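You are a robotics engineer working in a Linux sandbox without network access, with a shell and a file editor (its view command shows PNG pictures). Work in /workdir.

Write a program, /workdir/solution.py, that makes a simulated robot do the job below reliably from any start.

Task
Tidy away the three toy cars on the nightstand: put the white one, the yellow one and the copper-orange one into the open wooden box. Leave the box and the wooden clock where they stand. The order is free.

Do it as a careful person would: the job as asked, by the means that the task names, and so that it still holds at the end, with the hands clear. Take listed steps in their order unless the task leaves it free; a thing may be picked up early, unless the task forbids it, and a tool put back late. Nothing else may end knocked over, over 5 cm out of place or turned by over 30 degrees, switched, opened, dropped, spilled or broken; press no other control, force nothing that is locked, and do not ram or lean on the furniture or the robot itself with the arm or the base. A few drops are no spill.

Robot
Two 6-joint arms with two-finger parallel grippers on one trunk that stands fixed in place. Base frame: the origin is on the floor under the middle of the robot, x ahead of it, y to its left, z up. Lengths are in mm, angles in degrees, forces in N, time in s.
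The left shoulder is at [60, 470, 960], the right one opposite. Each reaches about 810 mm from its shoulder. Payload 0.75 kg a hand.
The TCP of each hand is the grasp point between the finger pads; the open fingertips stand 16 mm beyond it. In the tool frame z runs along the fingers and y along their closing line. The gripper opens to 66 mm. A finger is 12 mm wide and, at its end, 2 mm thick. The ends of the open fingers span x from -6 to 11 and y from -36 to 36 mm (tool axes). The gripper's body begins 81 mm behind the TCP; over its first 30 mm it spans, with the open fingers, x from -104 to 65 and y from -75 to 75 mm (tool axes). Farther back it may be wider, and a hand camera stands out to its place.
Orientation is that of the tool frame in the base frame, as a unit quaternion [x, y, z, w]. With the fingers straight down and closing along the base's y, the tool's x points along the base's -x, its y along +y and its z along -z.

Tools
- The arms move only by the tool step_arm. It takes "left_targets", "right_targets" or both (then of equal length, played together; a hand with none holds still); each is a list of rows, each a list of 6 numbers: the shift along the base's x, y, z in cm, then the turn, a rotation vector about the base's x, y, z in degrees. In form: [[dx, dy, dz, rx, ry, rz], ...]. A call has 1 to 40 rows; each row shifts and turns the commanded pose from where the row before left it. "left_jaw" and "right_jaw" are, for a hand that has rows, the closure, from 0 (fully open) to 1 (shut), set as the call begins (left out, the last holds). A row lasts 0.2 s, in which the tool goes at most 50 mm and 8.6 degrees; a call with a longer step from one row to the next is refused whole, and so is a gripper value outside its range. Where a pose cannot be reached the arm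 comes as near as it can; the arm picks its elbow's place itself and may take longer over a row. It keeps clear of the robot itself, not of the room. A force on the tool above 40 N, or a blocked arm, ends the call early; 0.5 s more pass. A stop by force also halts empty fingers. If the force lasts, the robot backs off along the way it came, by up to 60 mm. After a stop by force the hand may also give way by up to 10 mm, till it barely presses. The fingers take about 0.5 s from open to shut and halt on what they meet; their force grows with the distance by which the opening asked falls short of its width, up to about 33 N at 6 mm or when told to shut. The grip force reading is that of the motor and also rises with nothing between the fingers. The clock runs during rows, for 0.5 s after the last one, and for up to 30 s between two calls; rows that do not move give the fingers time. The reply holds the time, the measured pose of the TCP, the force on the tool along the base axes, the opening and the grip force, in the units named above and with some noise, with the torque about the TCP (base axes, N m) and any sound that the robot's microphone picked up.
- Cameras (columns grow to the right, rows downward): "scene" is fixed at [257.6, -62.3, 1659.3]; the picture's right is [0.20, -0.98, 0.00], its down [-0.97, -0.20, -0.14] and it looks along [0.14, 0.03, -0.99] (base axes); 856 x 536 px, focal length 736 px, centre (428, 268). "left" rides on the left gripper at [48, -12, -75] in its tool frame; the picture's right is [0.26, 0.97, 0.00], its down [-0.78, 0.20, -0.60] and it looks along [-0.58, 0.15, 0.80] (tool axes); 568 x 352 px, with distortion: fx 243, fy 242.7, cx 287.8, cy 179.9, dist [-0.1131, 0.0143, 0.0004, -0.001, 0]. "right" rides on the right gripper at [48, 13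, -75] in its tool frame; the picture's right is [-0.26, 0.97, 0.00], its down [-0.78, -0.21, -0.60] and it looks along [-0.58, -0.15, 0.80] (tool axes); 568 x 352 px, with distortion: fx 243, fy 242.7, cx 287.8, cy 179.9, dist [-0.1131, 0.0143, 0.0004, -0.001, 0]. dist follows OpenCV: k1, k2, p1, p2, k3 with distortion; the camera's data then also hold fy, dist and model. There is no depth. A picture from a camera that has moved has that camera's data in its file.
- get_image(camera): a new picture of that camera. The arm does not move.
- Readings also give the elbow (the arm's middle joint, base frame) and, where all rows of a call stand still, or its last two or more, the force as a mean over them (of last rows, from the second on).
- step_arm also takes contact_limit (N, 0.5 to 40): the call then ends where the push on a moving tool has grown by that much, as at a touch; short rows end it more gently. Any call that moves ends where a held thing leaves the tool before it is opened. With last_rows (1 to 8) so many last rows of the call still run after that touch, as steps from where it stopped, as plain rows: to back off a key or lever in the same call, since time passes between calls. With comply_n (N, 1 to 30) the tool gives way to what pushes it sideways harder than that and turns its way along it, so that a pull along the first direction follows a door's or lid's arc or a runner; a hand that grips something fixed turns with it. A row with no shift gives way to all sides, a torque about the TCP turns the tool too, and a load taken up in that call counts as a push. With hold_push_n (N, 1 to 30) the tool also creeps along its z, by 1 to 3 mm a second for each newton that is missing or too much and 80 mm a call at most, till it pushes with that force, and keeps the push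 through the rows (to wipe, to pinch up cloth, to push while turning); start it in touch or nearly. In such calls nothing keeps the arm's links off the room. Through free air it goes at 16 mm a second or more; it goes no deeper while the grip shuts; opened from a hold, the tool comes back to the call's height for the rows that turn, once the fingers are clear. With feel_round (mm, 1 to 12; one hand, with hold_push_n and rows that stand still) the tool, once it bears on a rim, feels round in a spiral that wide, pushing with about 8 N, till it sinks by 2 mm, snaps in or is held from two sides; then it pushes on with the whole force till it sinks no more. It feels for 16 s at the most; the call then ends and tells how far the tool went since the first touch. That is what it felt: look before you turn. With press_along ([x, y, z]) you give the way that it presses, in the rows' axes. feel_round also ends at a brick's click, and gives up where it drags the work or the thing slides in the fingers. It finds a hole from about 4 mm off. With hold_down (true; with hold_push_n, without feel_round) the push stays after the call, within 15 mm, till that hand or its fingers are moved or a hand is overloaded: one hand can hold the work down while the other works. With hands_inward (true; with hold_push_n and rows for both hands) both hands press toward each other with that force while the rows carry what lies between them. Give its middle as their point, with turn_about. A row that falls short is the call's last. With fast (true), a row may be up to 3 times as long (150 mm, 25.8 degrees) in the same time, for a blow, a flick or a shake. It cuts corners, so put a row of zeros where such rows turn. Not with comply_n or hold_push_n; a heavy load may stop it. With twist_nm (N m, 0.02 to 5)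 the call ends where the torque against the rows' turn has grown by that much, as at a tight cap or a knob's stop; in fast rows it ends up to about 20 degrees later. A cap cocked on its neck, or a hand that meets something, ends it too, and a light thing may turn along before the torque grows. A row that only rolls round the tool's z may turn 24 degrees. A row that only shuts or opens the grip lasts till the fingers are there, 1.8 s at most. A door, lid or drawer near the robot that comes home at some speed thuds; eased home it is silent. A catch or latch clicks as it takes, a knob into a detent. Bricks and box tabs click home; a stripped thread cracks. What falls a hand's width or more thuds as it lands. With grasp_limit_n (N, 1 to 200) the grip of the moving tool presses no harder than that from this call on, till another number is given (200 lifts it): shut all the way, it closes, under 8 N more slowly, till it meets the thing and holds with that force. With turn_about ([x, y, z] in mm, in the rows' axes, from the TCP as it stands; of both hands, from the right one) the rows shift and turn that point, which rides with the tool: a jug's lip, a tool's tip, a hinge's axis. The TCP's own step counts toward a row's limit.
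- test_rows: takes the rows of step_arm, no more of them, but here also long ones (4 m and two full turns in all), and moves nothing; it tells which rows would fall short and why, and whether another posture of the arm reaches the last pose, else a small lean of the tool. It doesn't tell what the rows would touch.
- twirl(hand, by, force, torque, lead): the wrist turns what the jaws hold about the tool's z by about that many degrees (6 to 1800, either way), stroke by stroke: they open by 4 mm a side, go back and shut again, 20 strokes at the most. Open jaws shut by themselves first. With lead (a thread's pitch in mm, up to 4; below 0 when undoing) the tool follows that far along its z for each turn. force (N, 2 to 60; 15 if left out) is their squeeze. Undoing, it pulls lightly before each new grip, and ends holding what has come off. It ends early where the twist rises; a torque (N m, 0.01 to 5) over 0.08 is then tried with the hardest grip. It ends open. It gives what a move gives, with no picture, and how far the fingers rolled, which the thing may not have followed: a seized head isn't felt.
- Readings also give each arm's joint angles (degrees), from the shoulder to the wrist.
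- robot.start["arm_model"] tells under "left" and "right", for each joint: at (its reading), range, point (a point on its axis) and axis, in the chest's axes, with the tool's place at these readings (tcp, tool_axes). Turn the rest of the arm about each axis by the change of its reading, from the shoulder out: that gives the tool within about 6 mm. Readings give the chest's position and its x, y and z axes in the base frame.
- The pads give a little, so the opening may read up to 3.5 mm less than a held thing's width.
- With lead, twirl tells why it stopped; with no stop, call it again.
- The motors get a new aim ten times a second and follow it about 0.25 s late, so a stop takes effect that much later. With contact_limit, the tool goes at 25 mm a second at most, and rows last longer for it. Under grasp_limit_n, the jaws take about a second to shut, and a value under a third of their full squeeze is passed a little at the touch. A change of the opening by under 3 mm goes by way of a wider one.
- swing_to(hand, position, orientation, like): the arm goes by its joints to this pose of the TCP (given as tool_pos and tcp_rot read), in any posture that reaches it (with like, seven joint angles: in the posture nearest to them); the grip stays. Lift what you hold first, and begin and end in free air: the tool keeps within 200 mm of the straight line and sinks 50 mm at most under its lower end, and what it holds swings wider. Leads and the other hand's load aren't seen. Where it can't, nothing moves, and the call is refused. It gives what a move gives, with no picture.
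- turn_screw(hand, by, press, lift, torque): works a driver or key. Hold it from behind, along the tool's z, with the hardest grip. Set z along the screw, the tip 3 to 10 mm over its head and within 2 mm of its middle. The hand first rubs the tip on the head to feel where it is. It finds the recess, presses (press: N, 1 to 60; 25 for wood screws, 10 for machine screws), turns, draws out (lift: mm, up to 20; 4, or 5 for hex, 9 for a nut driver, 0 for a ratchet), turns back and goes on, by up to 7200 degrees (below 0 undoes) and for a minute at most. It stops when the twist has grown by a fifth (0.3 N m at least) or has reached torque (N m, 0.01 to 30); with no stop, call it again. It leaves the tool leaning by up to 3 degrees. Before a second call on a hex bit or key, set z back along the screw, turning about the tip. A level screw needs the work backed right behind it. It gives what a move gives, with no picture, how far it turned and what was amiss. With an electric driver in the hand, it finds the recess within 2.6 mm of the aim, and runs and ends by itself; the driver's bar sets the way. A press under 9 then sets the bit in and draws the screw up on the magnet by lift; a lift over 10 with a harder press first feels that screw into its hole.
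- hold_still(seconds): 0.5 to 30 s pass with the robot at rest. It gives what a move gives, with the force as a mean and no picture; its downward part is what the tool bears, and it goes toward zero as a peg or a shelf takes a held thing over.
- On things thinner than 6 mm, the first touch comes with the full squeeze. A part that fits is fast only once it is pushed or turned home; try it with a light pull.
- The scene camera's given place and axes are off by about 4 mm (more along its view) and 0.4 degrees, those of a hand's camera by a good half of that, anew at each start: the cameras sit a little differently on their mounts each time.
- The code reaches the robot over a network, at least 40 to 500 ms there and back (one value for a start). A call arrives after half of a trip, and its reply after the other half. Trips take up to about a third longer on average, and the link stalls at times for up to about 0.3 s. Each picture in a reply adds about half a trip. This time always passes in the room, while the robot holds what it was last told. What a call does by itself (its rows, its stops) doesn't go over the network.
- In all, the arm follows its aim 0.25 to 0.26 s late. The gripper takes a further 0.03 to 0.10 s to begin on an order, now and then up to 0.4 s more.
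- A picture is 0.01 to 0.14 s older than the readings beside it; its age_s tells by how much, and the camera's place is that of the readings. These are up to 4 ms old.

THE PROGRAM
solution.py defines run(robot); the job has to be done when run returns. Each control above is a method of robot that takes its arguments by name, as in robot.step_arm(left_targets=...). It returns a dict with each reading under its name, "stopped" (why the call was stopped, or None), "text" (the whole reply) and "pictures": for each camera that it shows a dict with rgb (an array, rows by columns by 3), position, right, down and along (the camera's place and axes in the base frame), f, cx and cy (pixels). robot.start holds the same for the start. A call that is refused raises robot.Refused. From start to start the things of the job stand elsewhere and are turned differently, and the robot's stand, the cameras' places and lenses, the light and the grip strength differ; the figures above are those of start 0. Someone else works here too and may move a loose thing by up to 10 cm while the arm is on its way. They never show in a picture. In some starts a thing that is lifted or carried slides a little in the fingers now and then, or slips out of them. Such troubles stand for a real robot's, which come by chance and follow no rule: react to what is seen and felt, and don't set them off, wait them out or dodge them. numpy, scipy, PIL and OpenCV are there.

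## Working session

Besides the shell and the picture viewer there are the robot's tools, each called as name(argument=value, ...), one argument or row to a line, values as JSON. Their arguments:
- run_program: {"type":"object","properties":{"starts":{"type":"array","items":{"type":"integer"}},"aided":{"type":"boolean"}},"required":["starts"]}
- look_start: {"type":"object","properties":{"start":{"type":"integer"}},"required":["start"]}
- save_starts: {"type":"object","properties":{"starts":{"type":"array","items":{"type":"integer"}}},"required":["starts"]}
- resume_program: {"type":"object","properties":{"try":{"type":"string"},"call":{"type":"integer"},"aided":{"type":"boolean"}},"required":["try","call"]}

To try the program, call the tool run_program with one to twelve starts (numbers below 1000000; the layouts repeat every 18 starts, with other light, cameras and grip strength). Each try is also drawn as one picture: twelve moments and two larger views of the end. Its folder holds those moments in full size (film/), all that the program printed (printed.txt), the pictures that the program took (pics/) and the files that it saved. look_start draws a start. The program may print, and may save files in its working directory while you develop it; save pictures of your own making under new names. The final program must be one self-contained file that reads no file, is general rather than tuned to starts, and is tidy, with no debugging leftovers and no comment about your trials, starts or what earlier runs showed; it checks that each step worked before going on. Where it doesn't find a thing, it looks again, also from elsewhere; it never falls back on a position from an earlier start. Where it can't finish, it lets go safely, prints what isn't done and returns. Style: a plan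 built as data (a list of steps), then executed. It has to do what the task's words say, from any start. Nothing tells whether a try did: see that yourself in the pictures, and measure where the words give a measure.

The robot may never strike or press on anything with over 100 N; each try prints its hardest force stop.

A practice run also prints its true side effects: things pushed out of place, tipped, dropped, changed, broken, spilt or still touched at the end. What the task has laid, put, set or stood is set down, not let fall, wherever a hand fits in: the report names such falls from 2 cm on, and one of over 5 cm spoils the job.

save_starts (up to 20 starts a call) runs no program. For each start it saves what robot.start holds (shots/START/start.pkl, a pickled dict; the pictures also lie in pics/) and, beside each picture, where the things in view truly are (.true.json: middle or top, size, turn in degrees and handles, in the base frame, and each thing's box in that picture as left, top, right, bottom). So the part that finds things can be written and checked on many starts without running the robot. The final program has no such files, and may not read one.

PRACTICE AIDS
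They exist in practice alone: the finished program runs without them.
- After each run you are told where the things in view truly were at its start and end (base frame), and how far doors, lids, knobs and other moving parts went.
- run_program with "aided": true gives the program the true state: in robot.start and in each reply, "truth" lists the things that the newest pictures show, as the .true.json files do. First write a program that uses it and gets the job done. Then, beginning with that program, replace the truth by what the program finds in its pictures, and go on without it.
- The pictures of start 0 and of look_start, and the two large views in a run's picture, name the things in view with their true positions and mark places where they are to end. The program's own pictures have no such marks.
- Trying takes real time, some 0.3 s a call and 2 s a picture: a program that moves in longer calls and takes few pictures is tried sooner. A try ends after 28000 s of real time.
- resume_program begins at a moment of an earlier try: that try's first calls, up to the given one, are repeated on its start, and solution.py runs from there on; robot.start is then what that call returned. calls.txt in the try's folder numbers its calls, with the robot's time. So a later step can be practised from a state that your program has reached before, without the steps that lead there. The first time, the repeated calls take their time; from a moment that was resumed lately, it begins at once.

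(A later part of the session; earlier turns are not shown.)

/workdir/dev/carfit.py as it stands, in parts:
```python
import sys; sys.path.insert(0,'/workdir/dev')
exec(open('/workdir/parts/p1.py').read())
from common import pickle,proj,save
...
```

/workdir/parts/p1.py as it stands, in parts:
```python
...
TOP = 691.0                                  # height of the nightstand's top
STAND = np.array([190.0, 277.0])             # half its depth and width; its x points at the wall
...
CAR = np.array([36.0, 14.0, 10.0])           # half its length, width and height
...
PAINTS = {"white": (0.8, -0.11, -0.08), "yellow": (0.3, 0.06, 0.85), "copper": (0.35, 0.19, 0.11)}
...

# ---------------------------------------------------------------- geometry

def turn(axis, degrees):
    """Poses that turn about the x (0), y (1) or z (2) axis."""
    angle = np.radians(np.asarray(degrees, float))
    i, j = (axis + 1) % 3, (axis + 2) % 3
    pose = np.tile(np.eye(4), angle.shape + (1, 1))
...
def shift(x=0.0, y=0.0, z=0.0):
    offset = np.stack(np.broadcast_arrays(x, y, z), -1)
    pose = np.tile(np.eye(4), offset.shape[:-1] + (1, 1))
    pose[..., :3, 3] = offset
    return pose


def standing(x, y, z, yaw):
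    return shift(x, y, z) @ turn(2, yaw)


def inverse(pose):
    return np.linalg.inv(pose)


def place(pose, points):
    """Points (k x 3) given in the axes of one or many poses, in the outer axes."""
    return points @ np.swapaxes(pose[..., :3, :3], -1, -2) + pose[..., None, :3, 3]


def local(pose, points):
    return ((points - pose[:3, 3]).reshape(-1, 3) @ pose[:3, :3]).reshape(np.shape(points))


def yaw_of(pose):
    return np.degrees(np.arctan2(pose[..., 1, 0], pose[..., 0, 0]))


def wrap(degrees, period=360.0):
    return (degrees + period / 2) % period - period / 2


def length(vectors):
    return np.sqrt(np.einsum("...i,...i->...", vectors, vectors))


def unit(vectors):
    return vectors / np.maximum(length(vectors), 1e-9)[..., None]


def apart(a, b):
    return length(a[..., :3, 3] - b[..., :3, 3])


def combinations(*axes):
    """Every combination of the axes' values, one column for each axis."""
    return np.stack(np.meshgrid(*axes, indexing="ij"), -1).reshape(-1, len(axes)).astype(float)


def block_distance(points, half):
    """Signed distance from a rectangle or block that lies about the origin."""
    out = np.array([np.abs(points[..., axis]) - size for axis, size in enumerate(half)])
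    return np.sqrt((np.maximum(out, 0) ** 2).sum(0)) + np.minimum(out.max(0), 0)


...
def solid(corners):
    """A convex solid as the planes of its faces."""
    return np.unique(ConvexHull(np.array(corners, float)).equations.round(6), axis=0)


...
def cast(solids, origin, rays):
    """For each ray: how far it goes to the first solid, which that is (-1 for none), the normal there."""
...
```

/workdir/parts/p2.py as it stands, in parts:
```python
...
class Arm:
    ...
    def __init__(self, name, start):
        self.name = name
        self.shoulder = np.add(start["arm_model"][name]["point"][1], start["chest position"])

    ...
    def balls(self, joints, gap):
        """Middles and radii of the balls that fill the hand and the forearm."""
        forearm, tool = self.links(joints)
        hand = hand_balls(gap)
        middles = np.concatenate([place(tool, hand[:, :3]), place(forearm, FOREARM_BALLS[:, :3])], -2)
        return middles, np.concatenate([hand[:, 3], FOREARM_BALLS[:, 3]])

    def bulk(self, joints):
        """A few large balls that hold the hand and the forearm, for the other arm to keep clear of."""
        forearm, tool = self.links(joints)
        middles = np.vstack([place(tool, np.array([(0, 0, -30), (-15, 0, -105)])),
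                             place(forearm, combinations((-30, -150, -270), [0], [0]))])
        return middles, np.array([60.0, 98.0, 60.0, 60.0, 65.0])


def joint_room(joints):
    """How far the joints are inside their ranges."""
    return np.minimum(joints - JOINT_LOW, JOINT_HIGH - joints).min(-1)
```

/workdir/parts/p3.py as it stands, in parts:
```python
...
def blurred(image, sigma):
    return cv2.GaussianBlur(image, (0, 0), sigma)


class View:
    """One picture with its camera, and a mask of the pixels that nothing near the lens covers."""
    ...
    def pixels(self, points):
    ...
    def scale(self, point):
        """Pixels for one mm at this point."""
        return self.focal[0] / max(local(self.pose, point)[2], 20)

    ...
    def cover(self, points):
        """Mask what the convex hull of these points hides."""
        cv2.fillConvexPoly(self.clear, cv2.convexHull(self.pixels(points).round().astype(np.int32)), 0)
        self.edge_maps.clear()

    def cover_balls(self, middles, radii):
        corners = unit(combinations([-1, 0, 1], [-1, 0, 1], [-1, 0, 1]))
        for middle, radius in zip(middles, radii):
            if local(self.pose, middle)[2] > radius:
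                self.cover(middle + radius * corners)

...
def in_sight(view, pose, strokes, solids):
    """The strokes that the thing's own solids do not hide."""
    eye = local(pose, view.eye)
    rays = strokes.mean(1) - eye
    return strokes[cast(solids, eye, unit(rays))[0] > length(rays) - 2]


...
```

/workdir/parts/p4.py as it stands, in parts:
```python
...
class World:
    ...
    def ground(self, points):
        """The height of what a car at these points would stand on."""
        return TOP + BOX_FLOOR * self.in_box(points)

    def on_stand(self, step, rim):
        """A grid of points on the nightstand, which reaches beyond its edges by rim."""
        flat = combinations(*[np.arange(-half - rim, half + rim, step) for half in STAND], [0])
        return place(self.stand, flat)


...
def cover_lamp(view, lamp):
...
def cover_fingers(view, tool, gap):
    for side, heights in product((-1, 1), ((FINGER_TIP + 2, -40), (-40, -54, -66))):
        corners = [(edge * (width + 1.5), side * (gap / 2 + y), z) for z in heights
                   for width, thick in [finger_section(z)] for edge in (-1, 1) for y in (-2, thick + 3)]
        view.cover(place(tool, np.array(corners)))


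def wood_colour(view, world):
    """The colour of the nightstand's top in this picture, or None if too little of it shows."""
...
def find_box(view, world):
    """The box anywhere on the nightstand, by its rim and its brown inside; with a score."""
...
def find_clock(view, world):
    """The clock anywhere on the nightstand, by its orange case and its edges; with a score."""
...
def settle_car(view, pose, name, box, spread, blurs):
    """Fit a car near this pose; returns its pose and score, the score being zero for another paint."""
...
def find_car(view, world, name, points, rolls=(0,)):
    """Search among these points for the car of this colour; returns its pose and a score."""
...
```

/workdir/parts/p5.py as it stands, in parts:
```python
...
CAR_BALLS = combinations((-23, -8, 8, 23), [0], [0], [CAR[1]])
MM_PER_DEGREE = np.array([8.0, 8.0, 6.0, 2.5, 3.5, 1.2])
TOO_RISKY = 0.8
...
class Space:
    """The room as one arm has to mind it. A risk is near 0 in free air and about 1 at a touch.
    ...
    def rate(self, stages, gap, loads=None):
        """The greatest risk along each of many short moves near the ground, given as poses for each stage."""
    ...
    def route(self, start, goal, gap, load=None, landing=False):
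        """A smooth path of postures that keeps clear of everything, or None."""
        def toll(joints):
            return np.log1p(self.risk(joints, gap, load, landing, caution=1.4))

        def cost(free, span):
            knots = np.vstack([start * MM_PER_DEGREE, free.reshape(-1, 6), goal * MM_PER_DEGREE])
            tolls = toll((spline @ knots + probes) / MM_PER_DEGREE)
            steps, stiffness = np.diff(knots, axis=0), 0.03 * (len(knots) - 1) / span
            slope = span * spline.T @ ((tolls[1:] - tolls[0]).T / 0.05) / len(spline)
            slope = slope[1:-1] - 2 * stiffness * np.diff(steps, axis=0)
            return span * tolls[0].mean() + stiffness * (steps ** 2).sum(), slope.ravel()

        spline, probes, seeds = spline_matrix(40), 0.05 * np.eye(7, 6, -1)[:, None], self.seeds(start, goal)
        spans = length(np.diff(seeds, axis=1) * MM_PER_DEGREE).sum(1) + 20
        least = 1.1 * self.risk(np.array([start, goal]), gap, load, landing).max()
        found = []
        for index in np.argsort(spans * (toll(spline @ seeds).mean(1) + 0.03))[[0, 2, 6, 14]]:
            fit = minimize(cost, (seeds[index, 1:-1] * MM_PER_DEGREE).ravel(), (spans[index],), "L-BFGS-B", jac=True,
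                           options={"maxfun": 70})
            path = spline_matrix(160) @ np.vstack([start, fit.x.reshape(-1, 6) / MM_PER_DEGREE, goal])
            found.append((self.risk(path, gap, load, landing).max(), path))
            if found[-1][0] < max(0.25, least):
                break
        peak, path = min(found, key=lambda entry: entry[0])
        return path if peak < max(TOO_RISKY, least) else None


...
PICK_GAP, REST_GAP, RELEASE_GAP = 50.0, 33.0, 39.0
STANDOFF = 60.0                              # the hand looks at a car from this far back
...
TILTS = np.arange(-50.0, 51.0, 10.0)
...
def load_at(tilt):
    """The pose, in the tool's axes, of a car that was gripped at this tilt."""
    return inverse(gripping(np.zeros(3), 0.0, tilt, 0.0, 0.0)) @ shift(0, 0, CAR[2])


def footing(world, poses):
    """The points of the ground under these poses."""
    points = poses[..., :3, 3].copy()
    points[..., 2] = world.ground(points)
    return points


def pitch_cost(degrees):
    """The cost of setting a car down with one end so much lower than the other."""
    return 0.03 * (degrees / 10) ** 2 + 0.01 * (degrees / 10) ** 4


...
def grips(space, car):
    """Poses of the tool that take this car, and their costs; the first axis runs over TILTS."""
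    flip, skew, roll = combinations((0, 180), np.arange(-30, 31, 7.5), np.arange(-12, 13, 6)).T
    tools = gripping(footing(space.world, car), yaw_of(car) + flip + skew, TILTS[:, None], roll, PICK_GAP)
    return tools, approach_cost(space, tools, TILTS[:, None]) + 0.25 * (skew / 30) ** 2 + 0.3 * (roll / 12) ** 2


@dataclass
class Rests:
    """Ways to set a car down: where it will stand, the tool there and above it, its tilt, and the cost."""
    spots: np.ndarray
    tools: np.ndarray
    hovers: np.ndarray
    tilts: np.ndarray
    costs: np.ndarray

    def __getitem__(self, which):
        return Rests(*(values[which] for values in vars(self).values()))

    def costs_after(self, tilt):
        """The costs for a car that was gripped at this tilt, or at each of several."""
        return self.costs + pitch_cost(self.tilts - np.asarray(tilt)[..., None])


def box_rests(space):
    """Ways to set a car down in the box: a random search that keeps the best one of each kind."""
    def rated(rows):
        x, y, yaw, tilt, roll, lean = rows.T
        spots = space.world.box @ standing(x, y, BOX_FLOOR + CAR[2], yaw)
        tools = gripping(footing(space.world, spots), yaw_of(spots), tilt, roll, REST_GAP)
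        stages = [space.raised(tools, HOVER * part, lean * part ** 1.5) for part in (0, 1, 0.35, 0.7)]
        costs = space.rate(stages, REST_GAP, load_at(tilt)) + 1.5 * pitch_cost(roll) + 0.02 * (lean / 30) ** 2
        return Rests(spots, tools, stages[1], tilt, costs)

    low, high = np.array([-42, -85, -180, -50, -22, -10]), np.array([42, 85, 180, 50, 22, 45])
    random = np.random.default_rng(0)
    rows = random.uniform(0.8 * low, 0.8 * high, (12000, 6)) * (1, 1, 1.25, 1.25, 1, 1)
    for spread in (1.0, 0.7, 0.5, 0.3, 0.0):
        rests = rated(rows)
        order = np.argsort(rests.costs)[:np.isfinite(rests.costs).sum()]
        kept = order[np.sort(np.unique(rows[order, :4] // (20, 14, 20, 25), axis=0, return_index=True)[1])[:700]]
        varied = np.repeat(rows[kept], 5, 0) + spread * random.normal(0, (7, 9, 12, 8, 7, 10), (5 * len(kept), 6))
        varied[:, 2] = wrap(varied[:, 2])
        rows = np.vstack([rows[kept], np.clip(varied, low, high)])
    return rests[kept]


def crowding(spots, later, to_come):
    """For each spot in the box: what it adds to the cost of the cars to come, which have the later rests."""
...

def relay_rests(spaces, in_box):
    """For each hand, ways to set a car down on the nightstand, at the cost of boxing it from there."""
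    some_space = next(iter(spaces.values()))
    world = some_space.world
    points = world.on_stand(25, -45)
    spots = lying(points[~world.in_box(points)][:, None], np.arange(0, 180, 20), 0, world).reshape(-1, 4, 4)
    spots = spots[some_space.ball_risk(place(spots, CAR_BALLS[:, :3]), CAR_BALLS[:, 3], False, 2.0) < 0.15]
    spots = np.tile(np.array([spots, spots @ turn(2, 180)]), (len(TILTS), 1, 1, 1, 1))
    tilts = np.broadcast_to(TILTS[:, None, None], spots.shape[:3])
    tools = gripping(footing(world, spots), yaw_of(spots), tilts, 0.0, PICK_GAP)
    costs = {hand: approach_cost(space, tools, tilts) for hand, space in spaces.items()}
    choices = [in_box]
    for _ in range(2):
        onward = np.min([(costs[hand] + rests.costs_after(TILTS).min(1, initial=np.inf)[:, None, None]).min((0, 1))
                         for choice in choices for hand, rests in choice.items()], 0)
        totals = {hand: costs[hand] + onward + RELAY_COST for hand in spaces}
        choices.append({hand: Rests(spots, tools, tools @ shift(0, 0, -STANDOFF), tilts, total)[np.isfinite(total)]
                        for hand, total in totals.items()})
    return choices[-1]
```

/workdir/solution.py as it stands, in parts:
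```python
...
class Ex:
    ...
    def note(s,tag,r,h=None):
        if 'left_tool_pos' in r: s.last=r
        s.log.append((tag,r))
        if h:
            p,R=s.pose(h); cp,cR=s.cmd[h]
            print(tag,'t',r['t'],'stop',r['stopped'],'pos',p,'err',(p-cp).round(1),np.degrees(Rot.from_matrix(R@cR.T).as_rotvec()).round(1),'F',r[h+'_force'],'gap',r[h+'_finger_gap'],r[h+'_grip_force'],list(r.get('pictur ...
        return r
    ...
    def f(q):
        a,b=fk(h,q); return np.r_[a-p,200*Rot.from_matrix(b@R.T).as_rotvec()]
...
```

```bash
cd /workdir; python - <<'EOF'
p='/workdir/parts/p5.py'; s=open(p).read()
s=s.replace('''def footing(world, poses):
    """The points of the ground under these poses."""
    points = poses[..., :3, 3].copy()
    points[..., 2] = world.ground(points)
    return points
''','''def footing(cars):
    """The points of the ground under cars at these poses."""
    return cars[..., :3, 3] - (np.abs(cars[..., 2, :3]) @ CAR)[..., None] * UP
''')
s=s.replace("footing(space.world, ","footing(").replace("footing(world, ","footing(")
s=s.replace("for part in (0, 1, 0.35, 0.7)]","for part in (0.05, 1, 0.35, 0.7)]")
s=s.replace('''        """A smooth path of postures that keeps clear of everything, or None."""''','''        """The clearest smooth path of postures, and whether it is clear enough."""''')
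s=s.replace("        return path if peak < max(TOO_RISKY, least) else None\n","        return path, peak < max(TOO_RISKY, least)\n")
s+='''

@dataclass
class Move:
    """One car taken by one hand and set down in the box or, to be taken again, on the nightstand."""
    cost: float
    car: str
    hand: str
    tilt: float
    grip: np.ndarray
    rest: Rests


def best_move(grip_options, rest_options):
    """The cheapest move, from grips for each car and hand and from rests for each hand; or None."""
    moves = []
    for (car, hand), (tools, costs) in grip_options.items():
        rests = rest_options[hand]
        totals = costs.min(1)[:, None] + rests.costs_after(TILTS)
        if np.isfinite(totals).any():
            take, leave = np.unravel_index(totals.argmin(), totals.shape)
            moves.append(Move(totals.min(), car, hand, TILTS[take], tools[take, costs[take].argmin()], rests[leave]))
    return min(moves, key=lambda move: move.cost, default=None)
'''
s=s.replace('''def box_rests(space):
    """Ways to set a car down in the box: a random search that keeps the best one of each kind."""''','''def rests_in_box(space):
    """Ways to set a car down in the box: a random search that keeps the best one of each kind."""''')
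s=s.replace('''def relay_rests(spaces, in_box):''','''def box_rests(spaces, to_come):
    """For each hand, ways to set a car down in the box, with the cost of the room that it takes."""
    options = {hand: rests_in_box(space) for hand, space in spaces.items()}
    joined = Rests(*map(np.concatenate, zip(*(vars(rests).values() for rests in options.values()))))
    joined.costs = joined.costs + crowding(joined.spots, joined, to_come)
    owners = np.repeat(list(options), [len(rests.costs) for rests in options.values()])
    return {hand: joined[owners == hand] for hand in options}


def relay_rests(spaces, in_box):''')
open(p,'w').write(s)
p='/workdir/parts/p1.py'; s=open(p).read()
s=s.replace('''# ---------------------------------------------------------------- geometry

''','''# ---------------------------------------------------------------- geometry

UP = np.array([0.0, 0.0, 1.0])


''')
open(p,'w').write(s)
EOF
cat > parts/p6.py <<'EOF'
# ---------------------------------------------------------------- moving a hand

FRICTION = np.array([0.2, 0.72, 0.36, 0.1, 0.16, 0.05])     # degrees by which each joint trails its command
TOUCH_STEP = 3.0


class Hitch(Exception):
    """A step did not work."""


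class Hand:
    """Moves one arm along postures and makes up for the friction of its joints."""

    def __init__(self, robot, name):
        self.robot, self.name, self.arm = robot, name, Arm(name, robot.start)
        self.read(robot.start)
        self.aim = self.joints
        self.drag = np.zeros(6)              # from -1 to 1: the way in which each joint last moved
        self.car = self.load = None          # the name of a held car, and its pose in the tool's axes
        self.own_view = View(robot.start["pictures"][name])      # the camera as it sits in the tool's axes
        self.own_view.pose = inverse(self.tool) @ self.own_view.pose
        cover_fingers(self.own_view, np.eye(4), OPEN)

    def read(self, reply):
        self.tool = shift(*reply[f"{self.name}_tool_pos"])
        self.tool[:3, :3] = Rotation.from_quat(reply[f"{self.name}_tcp_rot"]).as_matrix()
        self.joints = self.arm.joints(self.tool)
        self.gap = reply[f"{self.name}_finger_gap"]

    def play(self, postures, gap=None, give=0.1):
        """One call with a row for each posture; a joint's friction turns round within give degrees."""
        commands = [self.aim + FRICTION * self.drag]
        for joints in postures:
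            self.drag, self.aim = np.clip(self.drag + (joints - self.aim) / give, -1, 1), joints
            commands.append(joints + FRICTION * self.drag)
        poses = self.arm.tool(np.array(commands))
        turns = Rotation.from_matrix(poses[1:, :3, :3] @ np.swapaxes(poses[:-1, :3, :3], 1, 2))
        rows = np.hstack([np.diff(poses[:, :3, 3], axis=0) / 10, turns.as_rotvec(degrees=True)])
        jaw = {} if gap is None else {f"{self.name}_jaw": 1 - gap / OPEN}
        reply = self.robot.step_arm(**{f"{self.name}_targets": rows.tolist()}, **jaw)
        self.read(reply)
        if self.car and self.gap < 9:
            car, self.car, self.load, self.aim = self.car, None, None, self.joints
            raise Hitch(f"the {car} car slipped out of the fingers")
        if reply["stopped"]:
            self.aim, self.drag = self.joints, np.zeros(6)
            raise Hitch(f"the {self.name} arm was stopped: {reply['stopped']}")

    def set_gap(self, gap):
        self.play([self.aim] * 4, gap)

    def follow(self, path, pace=8.0):
        """Go along a path at so many mm a row, and correct the course after each call."""
        tools = self.arm.tool(path)
        turns = Rotation.from_matrix(tools[1:, :3, :3] @ np.swapaxes(tools[:-1, :3, :3], 1, 2)).magnitude()
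        ways = np.maximum(length(np.diff(path, axis=0) * MM_PER_DEGREE), apart(tools[1:], tools[:-1]))
        clock = np.cumsum([0, *np.maximum(ways / pace, np.degrees(turns) / 5.5)])
        ticks = np.linspace(0, clock[-1], int(clock[-1]) + 2)[1:]
        postures = np.column_stack([np.interp(ticks, clock, joint) for joint in path.T])
        for some in np.array_split(postures, 1 + len(postures) // 16):
            if np.abs(some[0] - self.aim).max() > 1.5:
                some = [(self.aim + some[0]) / 2, *some]
            self.play([*some, some[-1]])
            self.aim = self.joints

    def settle(self, tool, tolerance=1.5):
        """Go straight to a pose nearby, and correct until the readings agree with it."""
        goal = self.arm.joints(tool)
        if joint_room(goal) < -2:
            raise Hitch(f"the {self.name} arm does not reach there")
        for _ in range(4):
            if length((goal - self.aim) * MM_PER_DEGREE) < 3 * tolerance and apart(self.tool, tool) < tolerance:
                return
            self.follow(np.linspace(self.aim, goal, 8))

    def touch(self, direction, farthest):
        """Creep on until the hand stops following, and ease the push; tells whether it touched."""
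        start, gone = self.arm.tool(self.aim), [0.0]
        for way in np.arange(TOUCH_STEP, farthest + 2 * TOUCH_STEP, TOUCH_STEP):
            self.play([self.arm.joints(shift(*(way * direction)) @ start)])
            gone.append((self.tool - start)[:3, 3] @ direction)
            if len(gone) > 2 and gone[-1] - gone[-3] < 0.9 * TOUCH_STEP:
                self.play([self.arm.joints(shift(*((gone[-1] - 1) * direction)) @ start)], give=np.inf)
                return True
        self.aim = self.joints
        return False


# ---------------------------------------------------------------- the job

SURE_BOX, SURE_CLOCK, SURE_CAR = 0.17, 0.2, 0.5              # the least scores of a thing that is found
MOVED = 35.0                                 # a thing that is this far from where it was seen has been moved
NEAR = 24.0                                  # the last look at a car is from this far back
ROLLS = (0, 90, 180, 270)


class Job:
    """What the robot knows, and the steps that plans are made of. A step that fails raises Hitch."""

    def __init__(self, robot):
        self.robot = robot
        self.hands = {name: Hand(robot, name) for name in ("left", "right")}
        self.world = None
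        self.wood = {}                       # for each camera, the colour that the nightstand has in it
        self.mirages = []                    # names and poses of cars that were not there at a closer look

    # -- helpers

    def space(self, hand, without=None):
        other, = (other for other in self.hands.values() if other is not hand)
        return Space(self.world, hand.arm, other.arm.bulk(other.joints), without or hand.car)

    def loose_cars(self):
        cars = self.world.cars
        return [name for name in PAINTS if name not in cars or not self.world.in_box(cars[name][:3, 3])]

    def travel(self, hand, tool, without=None, landing=False, insist=False):
        """Plan a route to a pose of the tool and follow it, the slower the tighter it is."""
        space = self.space(hand, without)
        path, clear = space.route(hand.aim, hand.arm.joints(tool), hand.gap, hand.load, landing)
        if not clear and not insist:
            raise Hitch(f"the {hand.name} arm has no clear way")
        risk = space.risk(path[1:], hand.gap, hand.load, landing)
        hand.follow(path, 9 + 24 / (1 + risk / 0.02))

    def view(self, camera, picture=None):
        """A new picture, with the arms, the pendant and a held car masked."""
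        view = View(picture or self.robot.get_image(camera=camera)["pictures"][camera])
        for hand in self.hands.values():
            tool = view.pose @ inverse(hand.own_view.pose) if hand.name == camera else hand.tool
            if hand.name == camera:
                cover_fingers(view, tool, hand.gap)
            else:
                view.cover_balls(*hand.arm.balls(hand.joints, hand.gap))
            if hand.car:
                view.cover(place(tool @ hand.load, combinations(*[(-half - 3, half + 3) for half in CAR])))
        if self.world is not None and camera == "scene":
            cover_lamp(view, self.world.lamp)
        if self.world is not None:
            wood = wood_colour(view, self.world)
            view.wood = self.wood[camera] = self.wood.get(camera, self.wood.get("scene")) if wood is None else wood
        return view

    def move_box(self, pose):
        """Note a new pose of the box; the cars in it go along."""
        for name in set(PAINTS) - set(self.loose_cars()):
            self.world.cars[name] = pose @ inverse(self.world.box) @ self.world.cars[name]
        self.world.box = pose

    def spot(self, view, things):
        """Search a picture for these things and note those that it shows; returns the others."""
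        world, missing = self.world, set(things)
        if "box" in things:
            pose, score = find_box(view, world)
            if score > SURE_BOX:
                turned = world.box is not None and abs(wrap(yaw_of(pose) - yaw_of(world.box))) > 90
                self.move_box(pose @ turn(2, 180 * turned))
                missing.remove("box")
        if "clock" in things:
            pose, score = find_clock(view, world)
            if score > SURE_CLOCK:
                world.clock = pose
                missing.remove("clock")
        if world.clock is not None and local(view.pose, place(world.clock, CLOCK_CORNERS))[:, 2].min() > 30:
            view.cover(place(world.clock, CLOCK_CORNERS))
        for name in sorted(set(things) & set(PAINTS)):
            points = world.on_stand(5, 0)
            for mirage in (pose for other, pose in self.mirages if other == name and not view.dist.any()):
                points = points[length(points - mirage[:3, 3]) > 45]
            pose, score = find_car(view, world, name, points)
            if score < SURE_CAR + 0.1:
                pose, score = max((pose, score + 0.03), find_car(view, world, name, points, ROLLS[1:]), key=lambda fit: fit[1])
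            if score > SURE_CAR:
                world.cars[name] = pose
                missing.remove(name)
        return missing

    # -- steps

    def find_room(self):
        self.world = None
        self.world, lamp_score, stand_score = find_room(self.view("scene"))

    def park(self, hand):
        """Draw an arm in beside its shoulder, where it hides little of the nightstand."""
        outward = np.sign(hand.arm.shoulder[1])
        postures = combinations(outward * np.arange(-20, 41, 10), (-15, -30), [125], [0], [75], (-90, 0, 90))
        middles, radii = hand.arm.balls(postures, OPEN)
        eye = np.array(self.robot.start["pictures"]["scene"]["position"])
        shadows = eye + (middles - eye) * ((eye[2] - TOP) / (eye[2] - middles[..., 2:]))
        hiding = expit((2 * radii - block_distance(local(self.world.stand, shadows), STAND)) / 15).mean(1)
        costs = 5 * self.space(hand).risk(postures, OPEN) + hiding + 2e-5 * length((postures - hand.aim) * MM_PER_DEGREE)
        if length((postures[costs.argmin()] - hand.aim) * MM_PER_DEGREE) > 40:
            self.travel(hand, hand.arm.tool(postures[costs.argmin()]), insist=True)

    def look(self):
        """Find everything from the scene camera, and what that does not show with the hands' cameras."""
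        world, view = self.world, self.view("scene")
        missing = self.spot(view, {"box", "clock", *PAINTS})
        missing -= set(PAINTS) - set(self.loose_cars())
        missing -= {"clock"} if world.clock is not None else set()
        points = world.on_stand(20, -10)
        points[:, 2] = world.ground(points) + CAR[2]
        shown = blurred(view.clear, 12 * view.scale(points[0]))
        wanted = 1.1 - view.read(shown, view.pixels(points)) * unhidden(world, view.eye, points)
        for name in missing & set(world.cars):
            wanted += 3 * (length(points - world.cars.pop(name)[:3, 3]) < 60)
        for _ in range(7):
            if not missing:
                break
            options = [(*viewpoint(self.space(hand), hand.own_view, points, wanted), hand) for hand in self.hands.values()]
            tool, shown, hand = max(options, key=lambda option: option[1] @ wanted)
            wanted *= 1 - 0.95 * shown
            hand.set_gap(OPEN)
            self.travel(hand, tool)
            missing = self.spot(self.view(hand.name), missing)
            self.park(hand)

    def reach(self, hand, move):
        hand.set_gap(PICK_GAP)
        self.travel(hand, move.grip @ shift(0, 0, -STANDOFF))

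    def sight(self, hand, name):
        """Place a car, and its surroundings with it, by the hand's camera."""
        world, view = self.world, self.view(hand.name)
        before = world.cars[name]
        around = footing(before) + combinations(np.arange(-30, 31, 5), np.arange(-30, 31, 5), [0])
        roll = wrap(90 * round(np.degrees(np.arctan2(before[2, 1], before[2, 2])) / 90))
        pose, score = find_car(view, world, name, around, [roll])
        if score > SURE_CAR - 0.1:
            pose, score = settle_car(view, pose, name, world.box, [2.5, 2.5, 5, 2], (1.5, 0.7))
        if score < SURE_CAR or apart(pose, before) > MOVED:
            self.mirages.append((name, world.cars.pop(name)))
            self.spot(view, {name})
            raise Hitch(f"the {name} car is not where it was seen")
        offset = shift(*(pose - before)[:3, 3])
        world.cars = {other: offset @ car for other, car in world.cars.items()} | {name: pose}
        world.box = offset @ world.box
        world.clock = None if world.clock is None else offset @ world.clock

    def close_in(self, hand, move):
        """Look at the car, choose the grip anew for where it is seen, and come near until both agree."""
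        self.sight(hand, move.car)
        tools, costs = grips(self.space(hand, move.car), self.world.cars[move.car])
        costs += pitch_cost(TILTS - move.rest.tilts)[:, None]
        costs += 0.003 * length((hand.arm.joints(tools) - hand.arm.joints(move.grip)) * MM_PER_DEGREE)
        best = np.unravel_index(costs.argmin(), costs.shape)
        if not np.isfinite(costs[best]):
            raise Hitch(f"the {hand.name} hand cannot grip the {move.car} car")
        move.tilt, on_car = TILTS[best[0]], inverse(self.world.cars[move.car]) @ tools[best]
        self.travel(hand, tools[best] @ shift(0, 0, -NEAR), landing=True)
        hand.settle(tools[best] @ shift(0, 0, -NEAR), 2.5)
        for _ in range(3):
            before = self.world.cars[move.car]
            self.sight(hand, move.car)
            after = self.world.cars[move.car]
            reversed_ = abs(wrap(yaw_of(after) - yaw_of(before))) > 90
            on_car = inverse(after) @ standing(*after[:3, 3], 180 * reversed_) @ shift(*-after[:3, 3]) @ after @ on_car
            move.grip = after @ on_car
            aside = local(move.grip, hand.tool[:3, 3])
            if abs(aside[0]) < 6 and abs(aside[1]) < 4:
                return
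            hand.settle(move.grip @ shift(0, 0, -NEAR))
        raise Hitch(f"the {hand.name} hand does not come to rest over the {move.car} car")

    def grip(self, hand, move):
        """Feel down for the nightstand with the car between the fingers, and shut them."""
        hand.settle(move.grip @ shift(0, 0, -11), 2.5)
        hand.touch(move.grip[:3, 2], 22)
        if hand.tool[2, 3] - move.grip[2, 3] > 10:
            raise Hitch(f"the {hand.name} hand met something above the {move.car} car")
        hand.set_gap(0.0)
        if not 10 < hand.gap < 42:
            raise Hitch(f"the {hand.name} hand did not get hold of the {move.car} car")
        hand.car, hand.load = move.car, load_at(move.tilt)

    def lift(self, hand):
        hand.follow(np.linspace(hand.aim, hand.arm.joints(shift(0, 0, 22) @ hand.tool), 8), 6.0)

    def carry(self, hand, move):
        self.travel(hand, move.rest.hovers)

    def aim_at_box(self, hand, move):
        """Look into the box, and choose the place anew for where it is seen."""
        for _ in range(3):
            self.sight_box(hand)
            spaces = {name: self.space(other, hand.car) for name, other in self.hands.items()}
            rests = box_rests(spaces, len(self.loose_cars()) - 1)[hand.name]
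            detour = length((hand.arm.joints(rests.hovers) - hand.aim) * MM_PER_DEGREE)
            costs = rests.costs_after(move.tilt) + 0.002 * detour
            if not len(costs):
                break
            move.rest = rests[costs.argmin()]
            self.travel(hand, move.rest.hovers)
            if detour[costs.argmin()] < 150:
                return
        raise Hitch(f"the {hand.name} hand finds no place in the box")

    def sight_box(self, hand):
        world, view = self.world, self.view(hand.name)
        pose, score = settle(view, world.box, in_sight(view, world.box, BOX_STROKES, BOX_SOLIDS), [8, 8, 4, 3], (4.0, 2.0, 1.0))
        self.move_box(pose)

    def set_down(self, hand, move):
        """Lower the car until it touches."""
        above = shift(0, 0, 16) @ move.rest.tools
        self.travel(hand, above, landing=True)
        hand.settle(above, 3.0)
        hand.touch(-UP, 26)
        if hand.tool[2, 3] - move.rest.tools[2, 3] > 15:
            raise Hitch(f"the {hand.car} car met something before it stood")

    def let_go(self, hand, move):
        name, hand.car, hand.load = hand.car, None, None
        self.world.cars[name] = move.rest.spots
        hand.set_gap(RELEASE_GAP)
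        self.lift(hand)
        self.travel(hand, move.rest.hovers, name, landing=True, insist=True)

    def confirm(self, hand, move):
        """See that the car stands where it was set down."""
        self.sight(hand, move.car)


def unhidden(world, eye, points):
    """Which of these points neither the box nor the clock hides from this eye."""
    shown = np.ones(len(points), bool)
    for pose, solids in ((world.box, BOX_SOLIDS[:4]), (world.clock, [solid(CLOCK_CORNERS)])):
        if pose is not None:
            rays = local(pose, points) - local(pose, eye)
            shown &= cast(solids, local(pose, eye), unit(rays))[0] > length(rays)
    return shown


def viewpoint(space, own_view, points, wanted):
    """The clear pose of the tool from which its camera shows most of what is wanted, and which points it shows."""
    low, high = (-STAND[0] - 40, -STAND[1], 110, -180, -45, -20), (STAND[0], STAND[1], 260, 180, 45, 20)
    x, y, z, yaw, tilt, roll = np.random.default_rng(0).uniform(low, high, (4000, 6)).T
    tools = space.world.stand @ standing(x, y, z, yaw) @ turn(0, roll) @ turn(1, -tilt) @ FINGERS_DOWN
    tools = tools[space.rate([tools], OPEN) < 0.04][:400]
    inner = cv2.erode(own_view.clear, np.ones((25, 25)), borderValue=0)
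    best = None, np.zeros(len(points))
    for tool in tools:
        eye, seen = (tool @ own_view.pose)[:3, 3], local(tool, points)
        shown = own_view.read(inner, own_view.pixels(seen)) * (local(own_view.pose, seen)[:, 2] > 50)
        shown *= (length(points - eye) < 400) & (unit(eye - points)[:, 2] > 0.6)
        if shown @ wanted > best[1] @ wanted:
            best = max(best, (tool, shown * unhidden(space.world, eye, points)), key=lambda option: option[1] @ wanted)
    return best


def choose_move(job):
    """The best next move, straight into the box or by way of a handier place; None if there is none."""
    loose = job.loose_cars()
    spaces = {name: job.space(hand) for name, hand in job.hands.items()}
    options = {(car, name): grips(job.space(hand, car), job.world.cars[car])
               for car in loose if car in job.world.cars for name, hand in job.hands.items()}
    in_box = box_rests(spaces, len(loose) - 1)
    moves = best_move(options, in_box), best_move(options, relay_rests(spaces, in_box))
    return min(filter(None, moves), key=lambda move: move.cost, default=None)


def plan_for(job, move):
    """The steps of one move, each an action with its arguments."""
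    hand = job.hands[move.hand]
    into_box = job.world.in_box(move.rest.spots[:3, 3])
    return [(Job.reach, hand, move),
            (Job.close_in, hand, move),
            (Job.grip, hand, move),
            (Job.lift, hand),
            (Job.carry, hand, move),
            *[(Job.aim_at_box, hand, move)] * bool(into_box),
            (Job.set_down, hand, move),
            (Job.let_go, hand, move),
            (Job.confirm, hand, move),
            (Job.park, hand),
            (Job.look,)]


def execute(job, plan):
    for action, *arguments in plan:
        action(job, *arguments)


def run(robot):
    job = Job(robot)
    hands = list(job.hands.values())
    plan = [(Job.find_room,), *[(Job.park, hand) for hand in hands], (Job.find_room,), (Job.look,)]
    for _ in range(12):
        try:
            execute(job, plan)
        except Hitch as hitch:
            print(f"Trouble: {hitch}.")
            if any(hand.car for hand in hands):
                return
            plan = [(Job.park, hand) for hand in hands] + [(Job.look,)]
            continue
        move = choose_move(job) if job.loose_cars() else None
        if move is None:
            break
        plan = plan_for(job, move)
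    print("Not in the box:", job.loose_cars())
EOF
cat > dev/hook.py <<'EOF'


# ======== DEV ONLY ========
import pickle as _pk, time as _tm, traceback as _tb
cv2.setNumThreads(1)
_LOG = []; _OUT = []; _T0 = _tm.time(); _STATE = {'n': 0, 't': 0, 'truth': None}
def _p(*a):
    _OUT.append(f"[{_STATE['n']:3d} {_STATE['t']:5.0f}s {_tm.time()-_T0:4.0f}r] " + ' '.join(str(x) for x in a))
def _f(P):
    return 'None' if P is None else f"({P[0,3]:.0f},{P[1,3]:.0f},{P[2,3]:.0f}|{yaw_of(P):.0f})"
def _err(P, key):
    T = [t for t in (_STATE['truth'] or []) if key in t['name']]
    if not T or P is None: return ''
    t = min(T, key=lambda t: np.hypot(*(P[:2, 3] - t['centre'][:2])))
    return f"err({P[0,3]-t['centre'][0]:.0f},{P[1,3]-t['centre'][1]:.0f}|{wrap(yaw_of(P)-t['yaw']-90*(key=='clock'),180):.0f})"
class _Robot:
    def __init__(s, r):
        s.r = r; s.start = r.start; s.Refused = r.Refused; _LOG.append(('start', {}, r.start)); _STATE['truth'] = r.start.get('truth')
    def __getattr__(s, name):
        def call(**kw):
            rep = getattr(s.r, name)(**kw); _STATE['n'] += 1; _STATE['t'] = rep.get('t', _STATE['t'])
            if name == 'get_image': _STATE['truth'] = rep.get('truth')
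            job = _STATE.get('job')
            extra = {}
            if name == 'get_image' and job is not None:
                extra = dict(step=_STATE.get('step'), world=None if job.world is None else _pk.loads(_pk.dumps(vars(job.world))),
                             hands={n: dict(tool=h.tool, gap=h.gap, car=h.car, load=h.load, joints=h.joints) for n, h in job.hands.items()})
            _LOG.append((name, dict(kw, **extra), rep))
            if rep.get('stopped'): _p('STOPPED', rep['stopped'])
            if 'sound' in rep.get('text', '').lower(): _p('SOUND', [l for l in rep['text'].split('\n') if 'sound' in l.lower()])
            return rep
        return call
def _wrap(owner, name, after):
    g = globals(); fn = g[name] if owner is None else getattr(owner, name)
    def w(*a, **k):
        t = _tm.time(); r = fn(*a, **k); after(r, a, k, _tm.time() - t); return r
    w.__name__ = name
    if owner is None: g[name] = w
    else: setattr(owner, name, w)
def _clr(sp, q, gap, load=None):
    m, r = sp.arm.balls(q, gap)
    if load is not None: m = np.concatenate([m, place(sp.arm.tool(q) @ load, CAR_BALLS[:, :3])], -2); r = np.r_[r, [14] * 4]
    D = [(f(local(P, m)) - r).min() for P, f, _ in sp.obstacles]
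    if sp.world.box is None: D.insert(1, 999)
    return f"L{D[0]:.0f} B{D[1]:.0f} K{D[3]:.0f} C{min(D[6:-5]+[999]):.0f} o{min([D[2]]+D[4:6]+D[-5:]):.0f} J{joint_room(q).min():.0f}"
_wrap(None, 'find_room', lambda r, a, k, t: _p(f' room {_f(r[0].lamp)} {_err(r[0].lamp,"pend")} {r[1]:.2f} stand {_f(r[0].stand)} {r[2]:.2f}'))
_wrap(None, 'find_box', lambda r, a, k, t: _p(f' box {_f(r[0])} {_err(r[0],"box")} {r[1]:.2f}'))
_wrap(None, 'find_clock', lambda r, a, k, t: _p(f' clock {_f(r[0])} {_err(r[0],"clock")} {r[1]:.2f}'))
_wrap(None, 'find_car', lambda r, a, k, t: _p(f' car {a[2]} {_f(r[0])} up{r[0][2,2]:.0f} {_err(r[0],"toy")} {r[1]:.2f}'))
_wrap(Job, 'sight', lambda r, a, k, t: _p(f' sighted {_f(a[0].world.cars[a[2]])} {_err(a[0].world.cars[a[2]],"toy")} in tool', local(a[1].tool, a[0].world.cars[a[2]][:3, 3]).round(1)))
_wrap(Job, 'sight_box', lambda r, a, k, t: _p(f' sighted box {_f(a[0].world.box)} {_err(a[0].world.box,"box")}'))
_wrap(Space, 'route', lambda r, a, k, t: _p(f' route {a[0].arm.name[0]} {"ok" if r[1] else "BAD"} {_clr(a[0], r[0], a[3], a[4])} peak {a[0].risk(r[0], *a[3:]).max():.2f} to {a[0].arm.tool(r[0][-1])[:3,3].round()}'))
_wrap(Hand, 'follow', lambda r, a, k, t: _p('   off', (a[0].tool - a[0].arm.tool(a[1][-1]))[:3, 3].round(1), (a[0].joints - a[1][-1]).round(1), 'gap', a[0].gap))
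def _touch(r, a, k, t):
    n = a[0].name; z = []
    for name, kw, rep in _LOG[::-1]:
        if name != 'step_arm' or len(kw[n + '_targets']) != 1: break
        z.append((np.dot(rep[n + '_tool_pos'], a[1]), rep[n + '_force'][2]))
    z = np.array(z[::-1]); _p('   touch', r, 'z', a[0].tool[2, 3], 'steps', np.diff(z[:, 0]).round(1), 'Fz', z[:, 1].round(0))
_wrap(Hand, 'touch', _touch)
_wrap(Hand, 'set_gap', lambda r, a, k, t: _p('   gap', a[1], '->', a[0].gap))
_wrap(None, 'choose_move', lambda r, a, k, t: _p('MOVE', r and f'{r.car} {r.hand} cost {r.cost:.2f} tilt {r.tilt:.0f}->{r.rest.tilts:.0f} grip {_f(r.grip)} rest {_f(r.rest.spots)}'))
def execute(job, plan):
    _STATE['job'] = job
    for action, *arguments in plan:
        _STATE['step'] = action.__name__
        _p(action.__name__, *[f'gripz {x.grip[2,3]:.1f} restz {x.rest.tools[2,3]:.1f}' for x in arguments if isinstance(x, Move) and action.__name__ in ('grip', 'set_down')])
        action(job, *arguments)
_print = print
def print(*a):
    _p('PRINT', *a); _print(*a)
_run = run
def run(robot):
    np.set_printoptions(suppress=True, linewidth=200)
    try:
        _run(_Robot(robot))
    except Exception:
        _p(_tb.format_exc()); _print(_tb.format_exc()[-1500:])
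    finally:
        _p('end'); open('trace.txt', 'w').write('\n'.join(_OUT) + '\n'); _pk.dump(_LOG, open('log.pkl', 'wb'))
EOF
cat > dev/build.sh <<'EOF'
#!/bin/bash
# build.sh [dev]: concatenate the parts; with "dev" the logging hook is appended
cd /workdir; python - "$@" <<'PY'
import glob,sys
s='\n\n\n'.join(open(f).read().strip('\n') for f in sorted(glob.glob('parts/p*.py')))+'\n'
for extra in sys.argv[1:]: s+=open('dev/'+('hook' if extra=='dev' else extra)+'.py').read()
open('solution.py','w').write(s); compile(s,'solution.py','exec'); print(len(s.splitlines()),'lines')
PY
EOF
chmod +x dev/build.sh; dev/build.sh dev
```

```text
1401 lines
```

run_program(
  starts=[10],
  aided=true,
)

```text
start 10: the program ran to its end; ended at 834 s after 222 calls; force stops 0; side effects: none; picture: runs/006_start10/film.png
truly, at the start (base frame, mm): toy car middle [329.0, 24.0, 703.0], turned -108.0 degrees; wooden box middle [344.0, -190.0, 724.0], turned 0.0 degrees; toy car middle [457.0, 41.0, 703.0], turned -38.0 degrees; toy car middle [479.0, -284.0, 703.0], turned 36.0 degrees; wooden clock middle [570.0, -372.0, 791.0], turned -90.0 degrees; rear wheel middle [335.0, 44.0, 697.0], turned to 0.0 degrees (shut 0.0, open 360.0); rear wheel middle [462.0, -297.0, 697.0], turned to 0.0 degrees (shut 0.0, open 360.0); front wheel middle [323.0, 4.0, 697.0], turned to 0.0 degrees (shut 0.0, open 360.0); front wheel middle [496.0, -272.0, 697.0], turned to 0.0 degrees (shut 0.0, open 360.0); rear wheel middle [440.0, 54.0, 697.0], turned to -0.0 degrees (shut 0.0, open 360.0); front wheel middle [474.0, 28.0, 697.0], turned to -0.0 degrees (shut 0.0, open 360.0); cage pendant middle [470.0, -130.0, 1248.0], turned -90.0 degrees
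truly, at the end (base frame, mm): toy car middle [344.0, -250.0, 711.0], turned 17.0 degrees; wooden box middle [344.0, -190.0, 724.0], turned 0.0 degrees; toy car middle [345.0, -143.0, 711.0], turned 19.0 degrees; toy car middle [352.0, -193.0, 711.0], turned -4.0 degrees; rear wheel middle [324.0, -256.0, 705.0], turned to 32.0 degrees (shut 0.0, open 360.0); wooden clock middle [574.0, -371.0, 791.0], turned -95.0 degrees; front wheel middle [364.0, -244.0, 705.0], turned to 37.7 degrees (shut 0.0, open 360.0); rear wheel middle [331.0, -192.0, 705.0], turned to 23.4 degrees (shut 0.0, open 360.0); front wheel middle [373.0, -195.0, 705.0], turned to 20.4 degrees (shut 0.0, open 360.0); rear wheel middle [326.0, -150.0, 705.0], turned to 16.5 degrees (shut 0.0, open 360.0); front wheel middle [365.0, -136.0, 705.0], turned to -4.9 degrees (shut 0.0, open 360.0); cage pendant middle [470.0, -130.0, 1248.0], turned -90.0 degrees
truly, parts that move: rear wheel turns from 0 (shut) to 360 (open) degrees: 0 at the start, -0.3 to 0 on the way, -0.3 at the end; rear wheel turns from 0 (shut) to 360 (open) degrees: 0 at the start, 0 to 1.5 on the way, 1.5 at the end; front wheel turns from 0 (shut) to 360 (open) degrees: 0 at the start, 0 to 0 on the way, 0 at the end; front wheel turns from 0 (shut) to 360 (open) degrees: 0 at the start, 0 to 1.5 on the way, 1.5 at the end; rear wheel turns from 0 (shut) to 360 (open) degrees: -0 at the start, -0 to -0 on the way, -0 at the end; front wheel turns from 0 (shut) to 360 (open) degrees: -0 at the start, -0 to -0 on the way, -0 at the end; front wheel turns from 0 (shut) to 360 (open) degrees: 0 at the start, 0 to 37.7 on the way, 37.7 at the end; top nightstand drawer slides from 0 (shut) to 250 (open) mm: -0 at the start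, -0 to -0 on the way, -0 at the end
Trouble: the copper car is not where it was seen.
Trouble: the copper car is not where it was seen.
Trouble: the copper car is not where it was seen.
Trouble: the copper car is not where it was seen.
Not in the box: ['copper']
```

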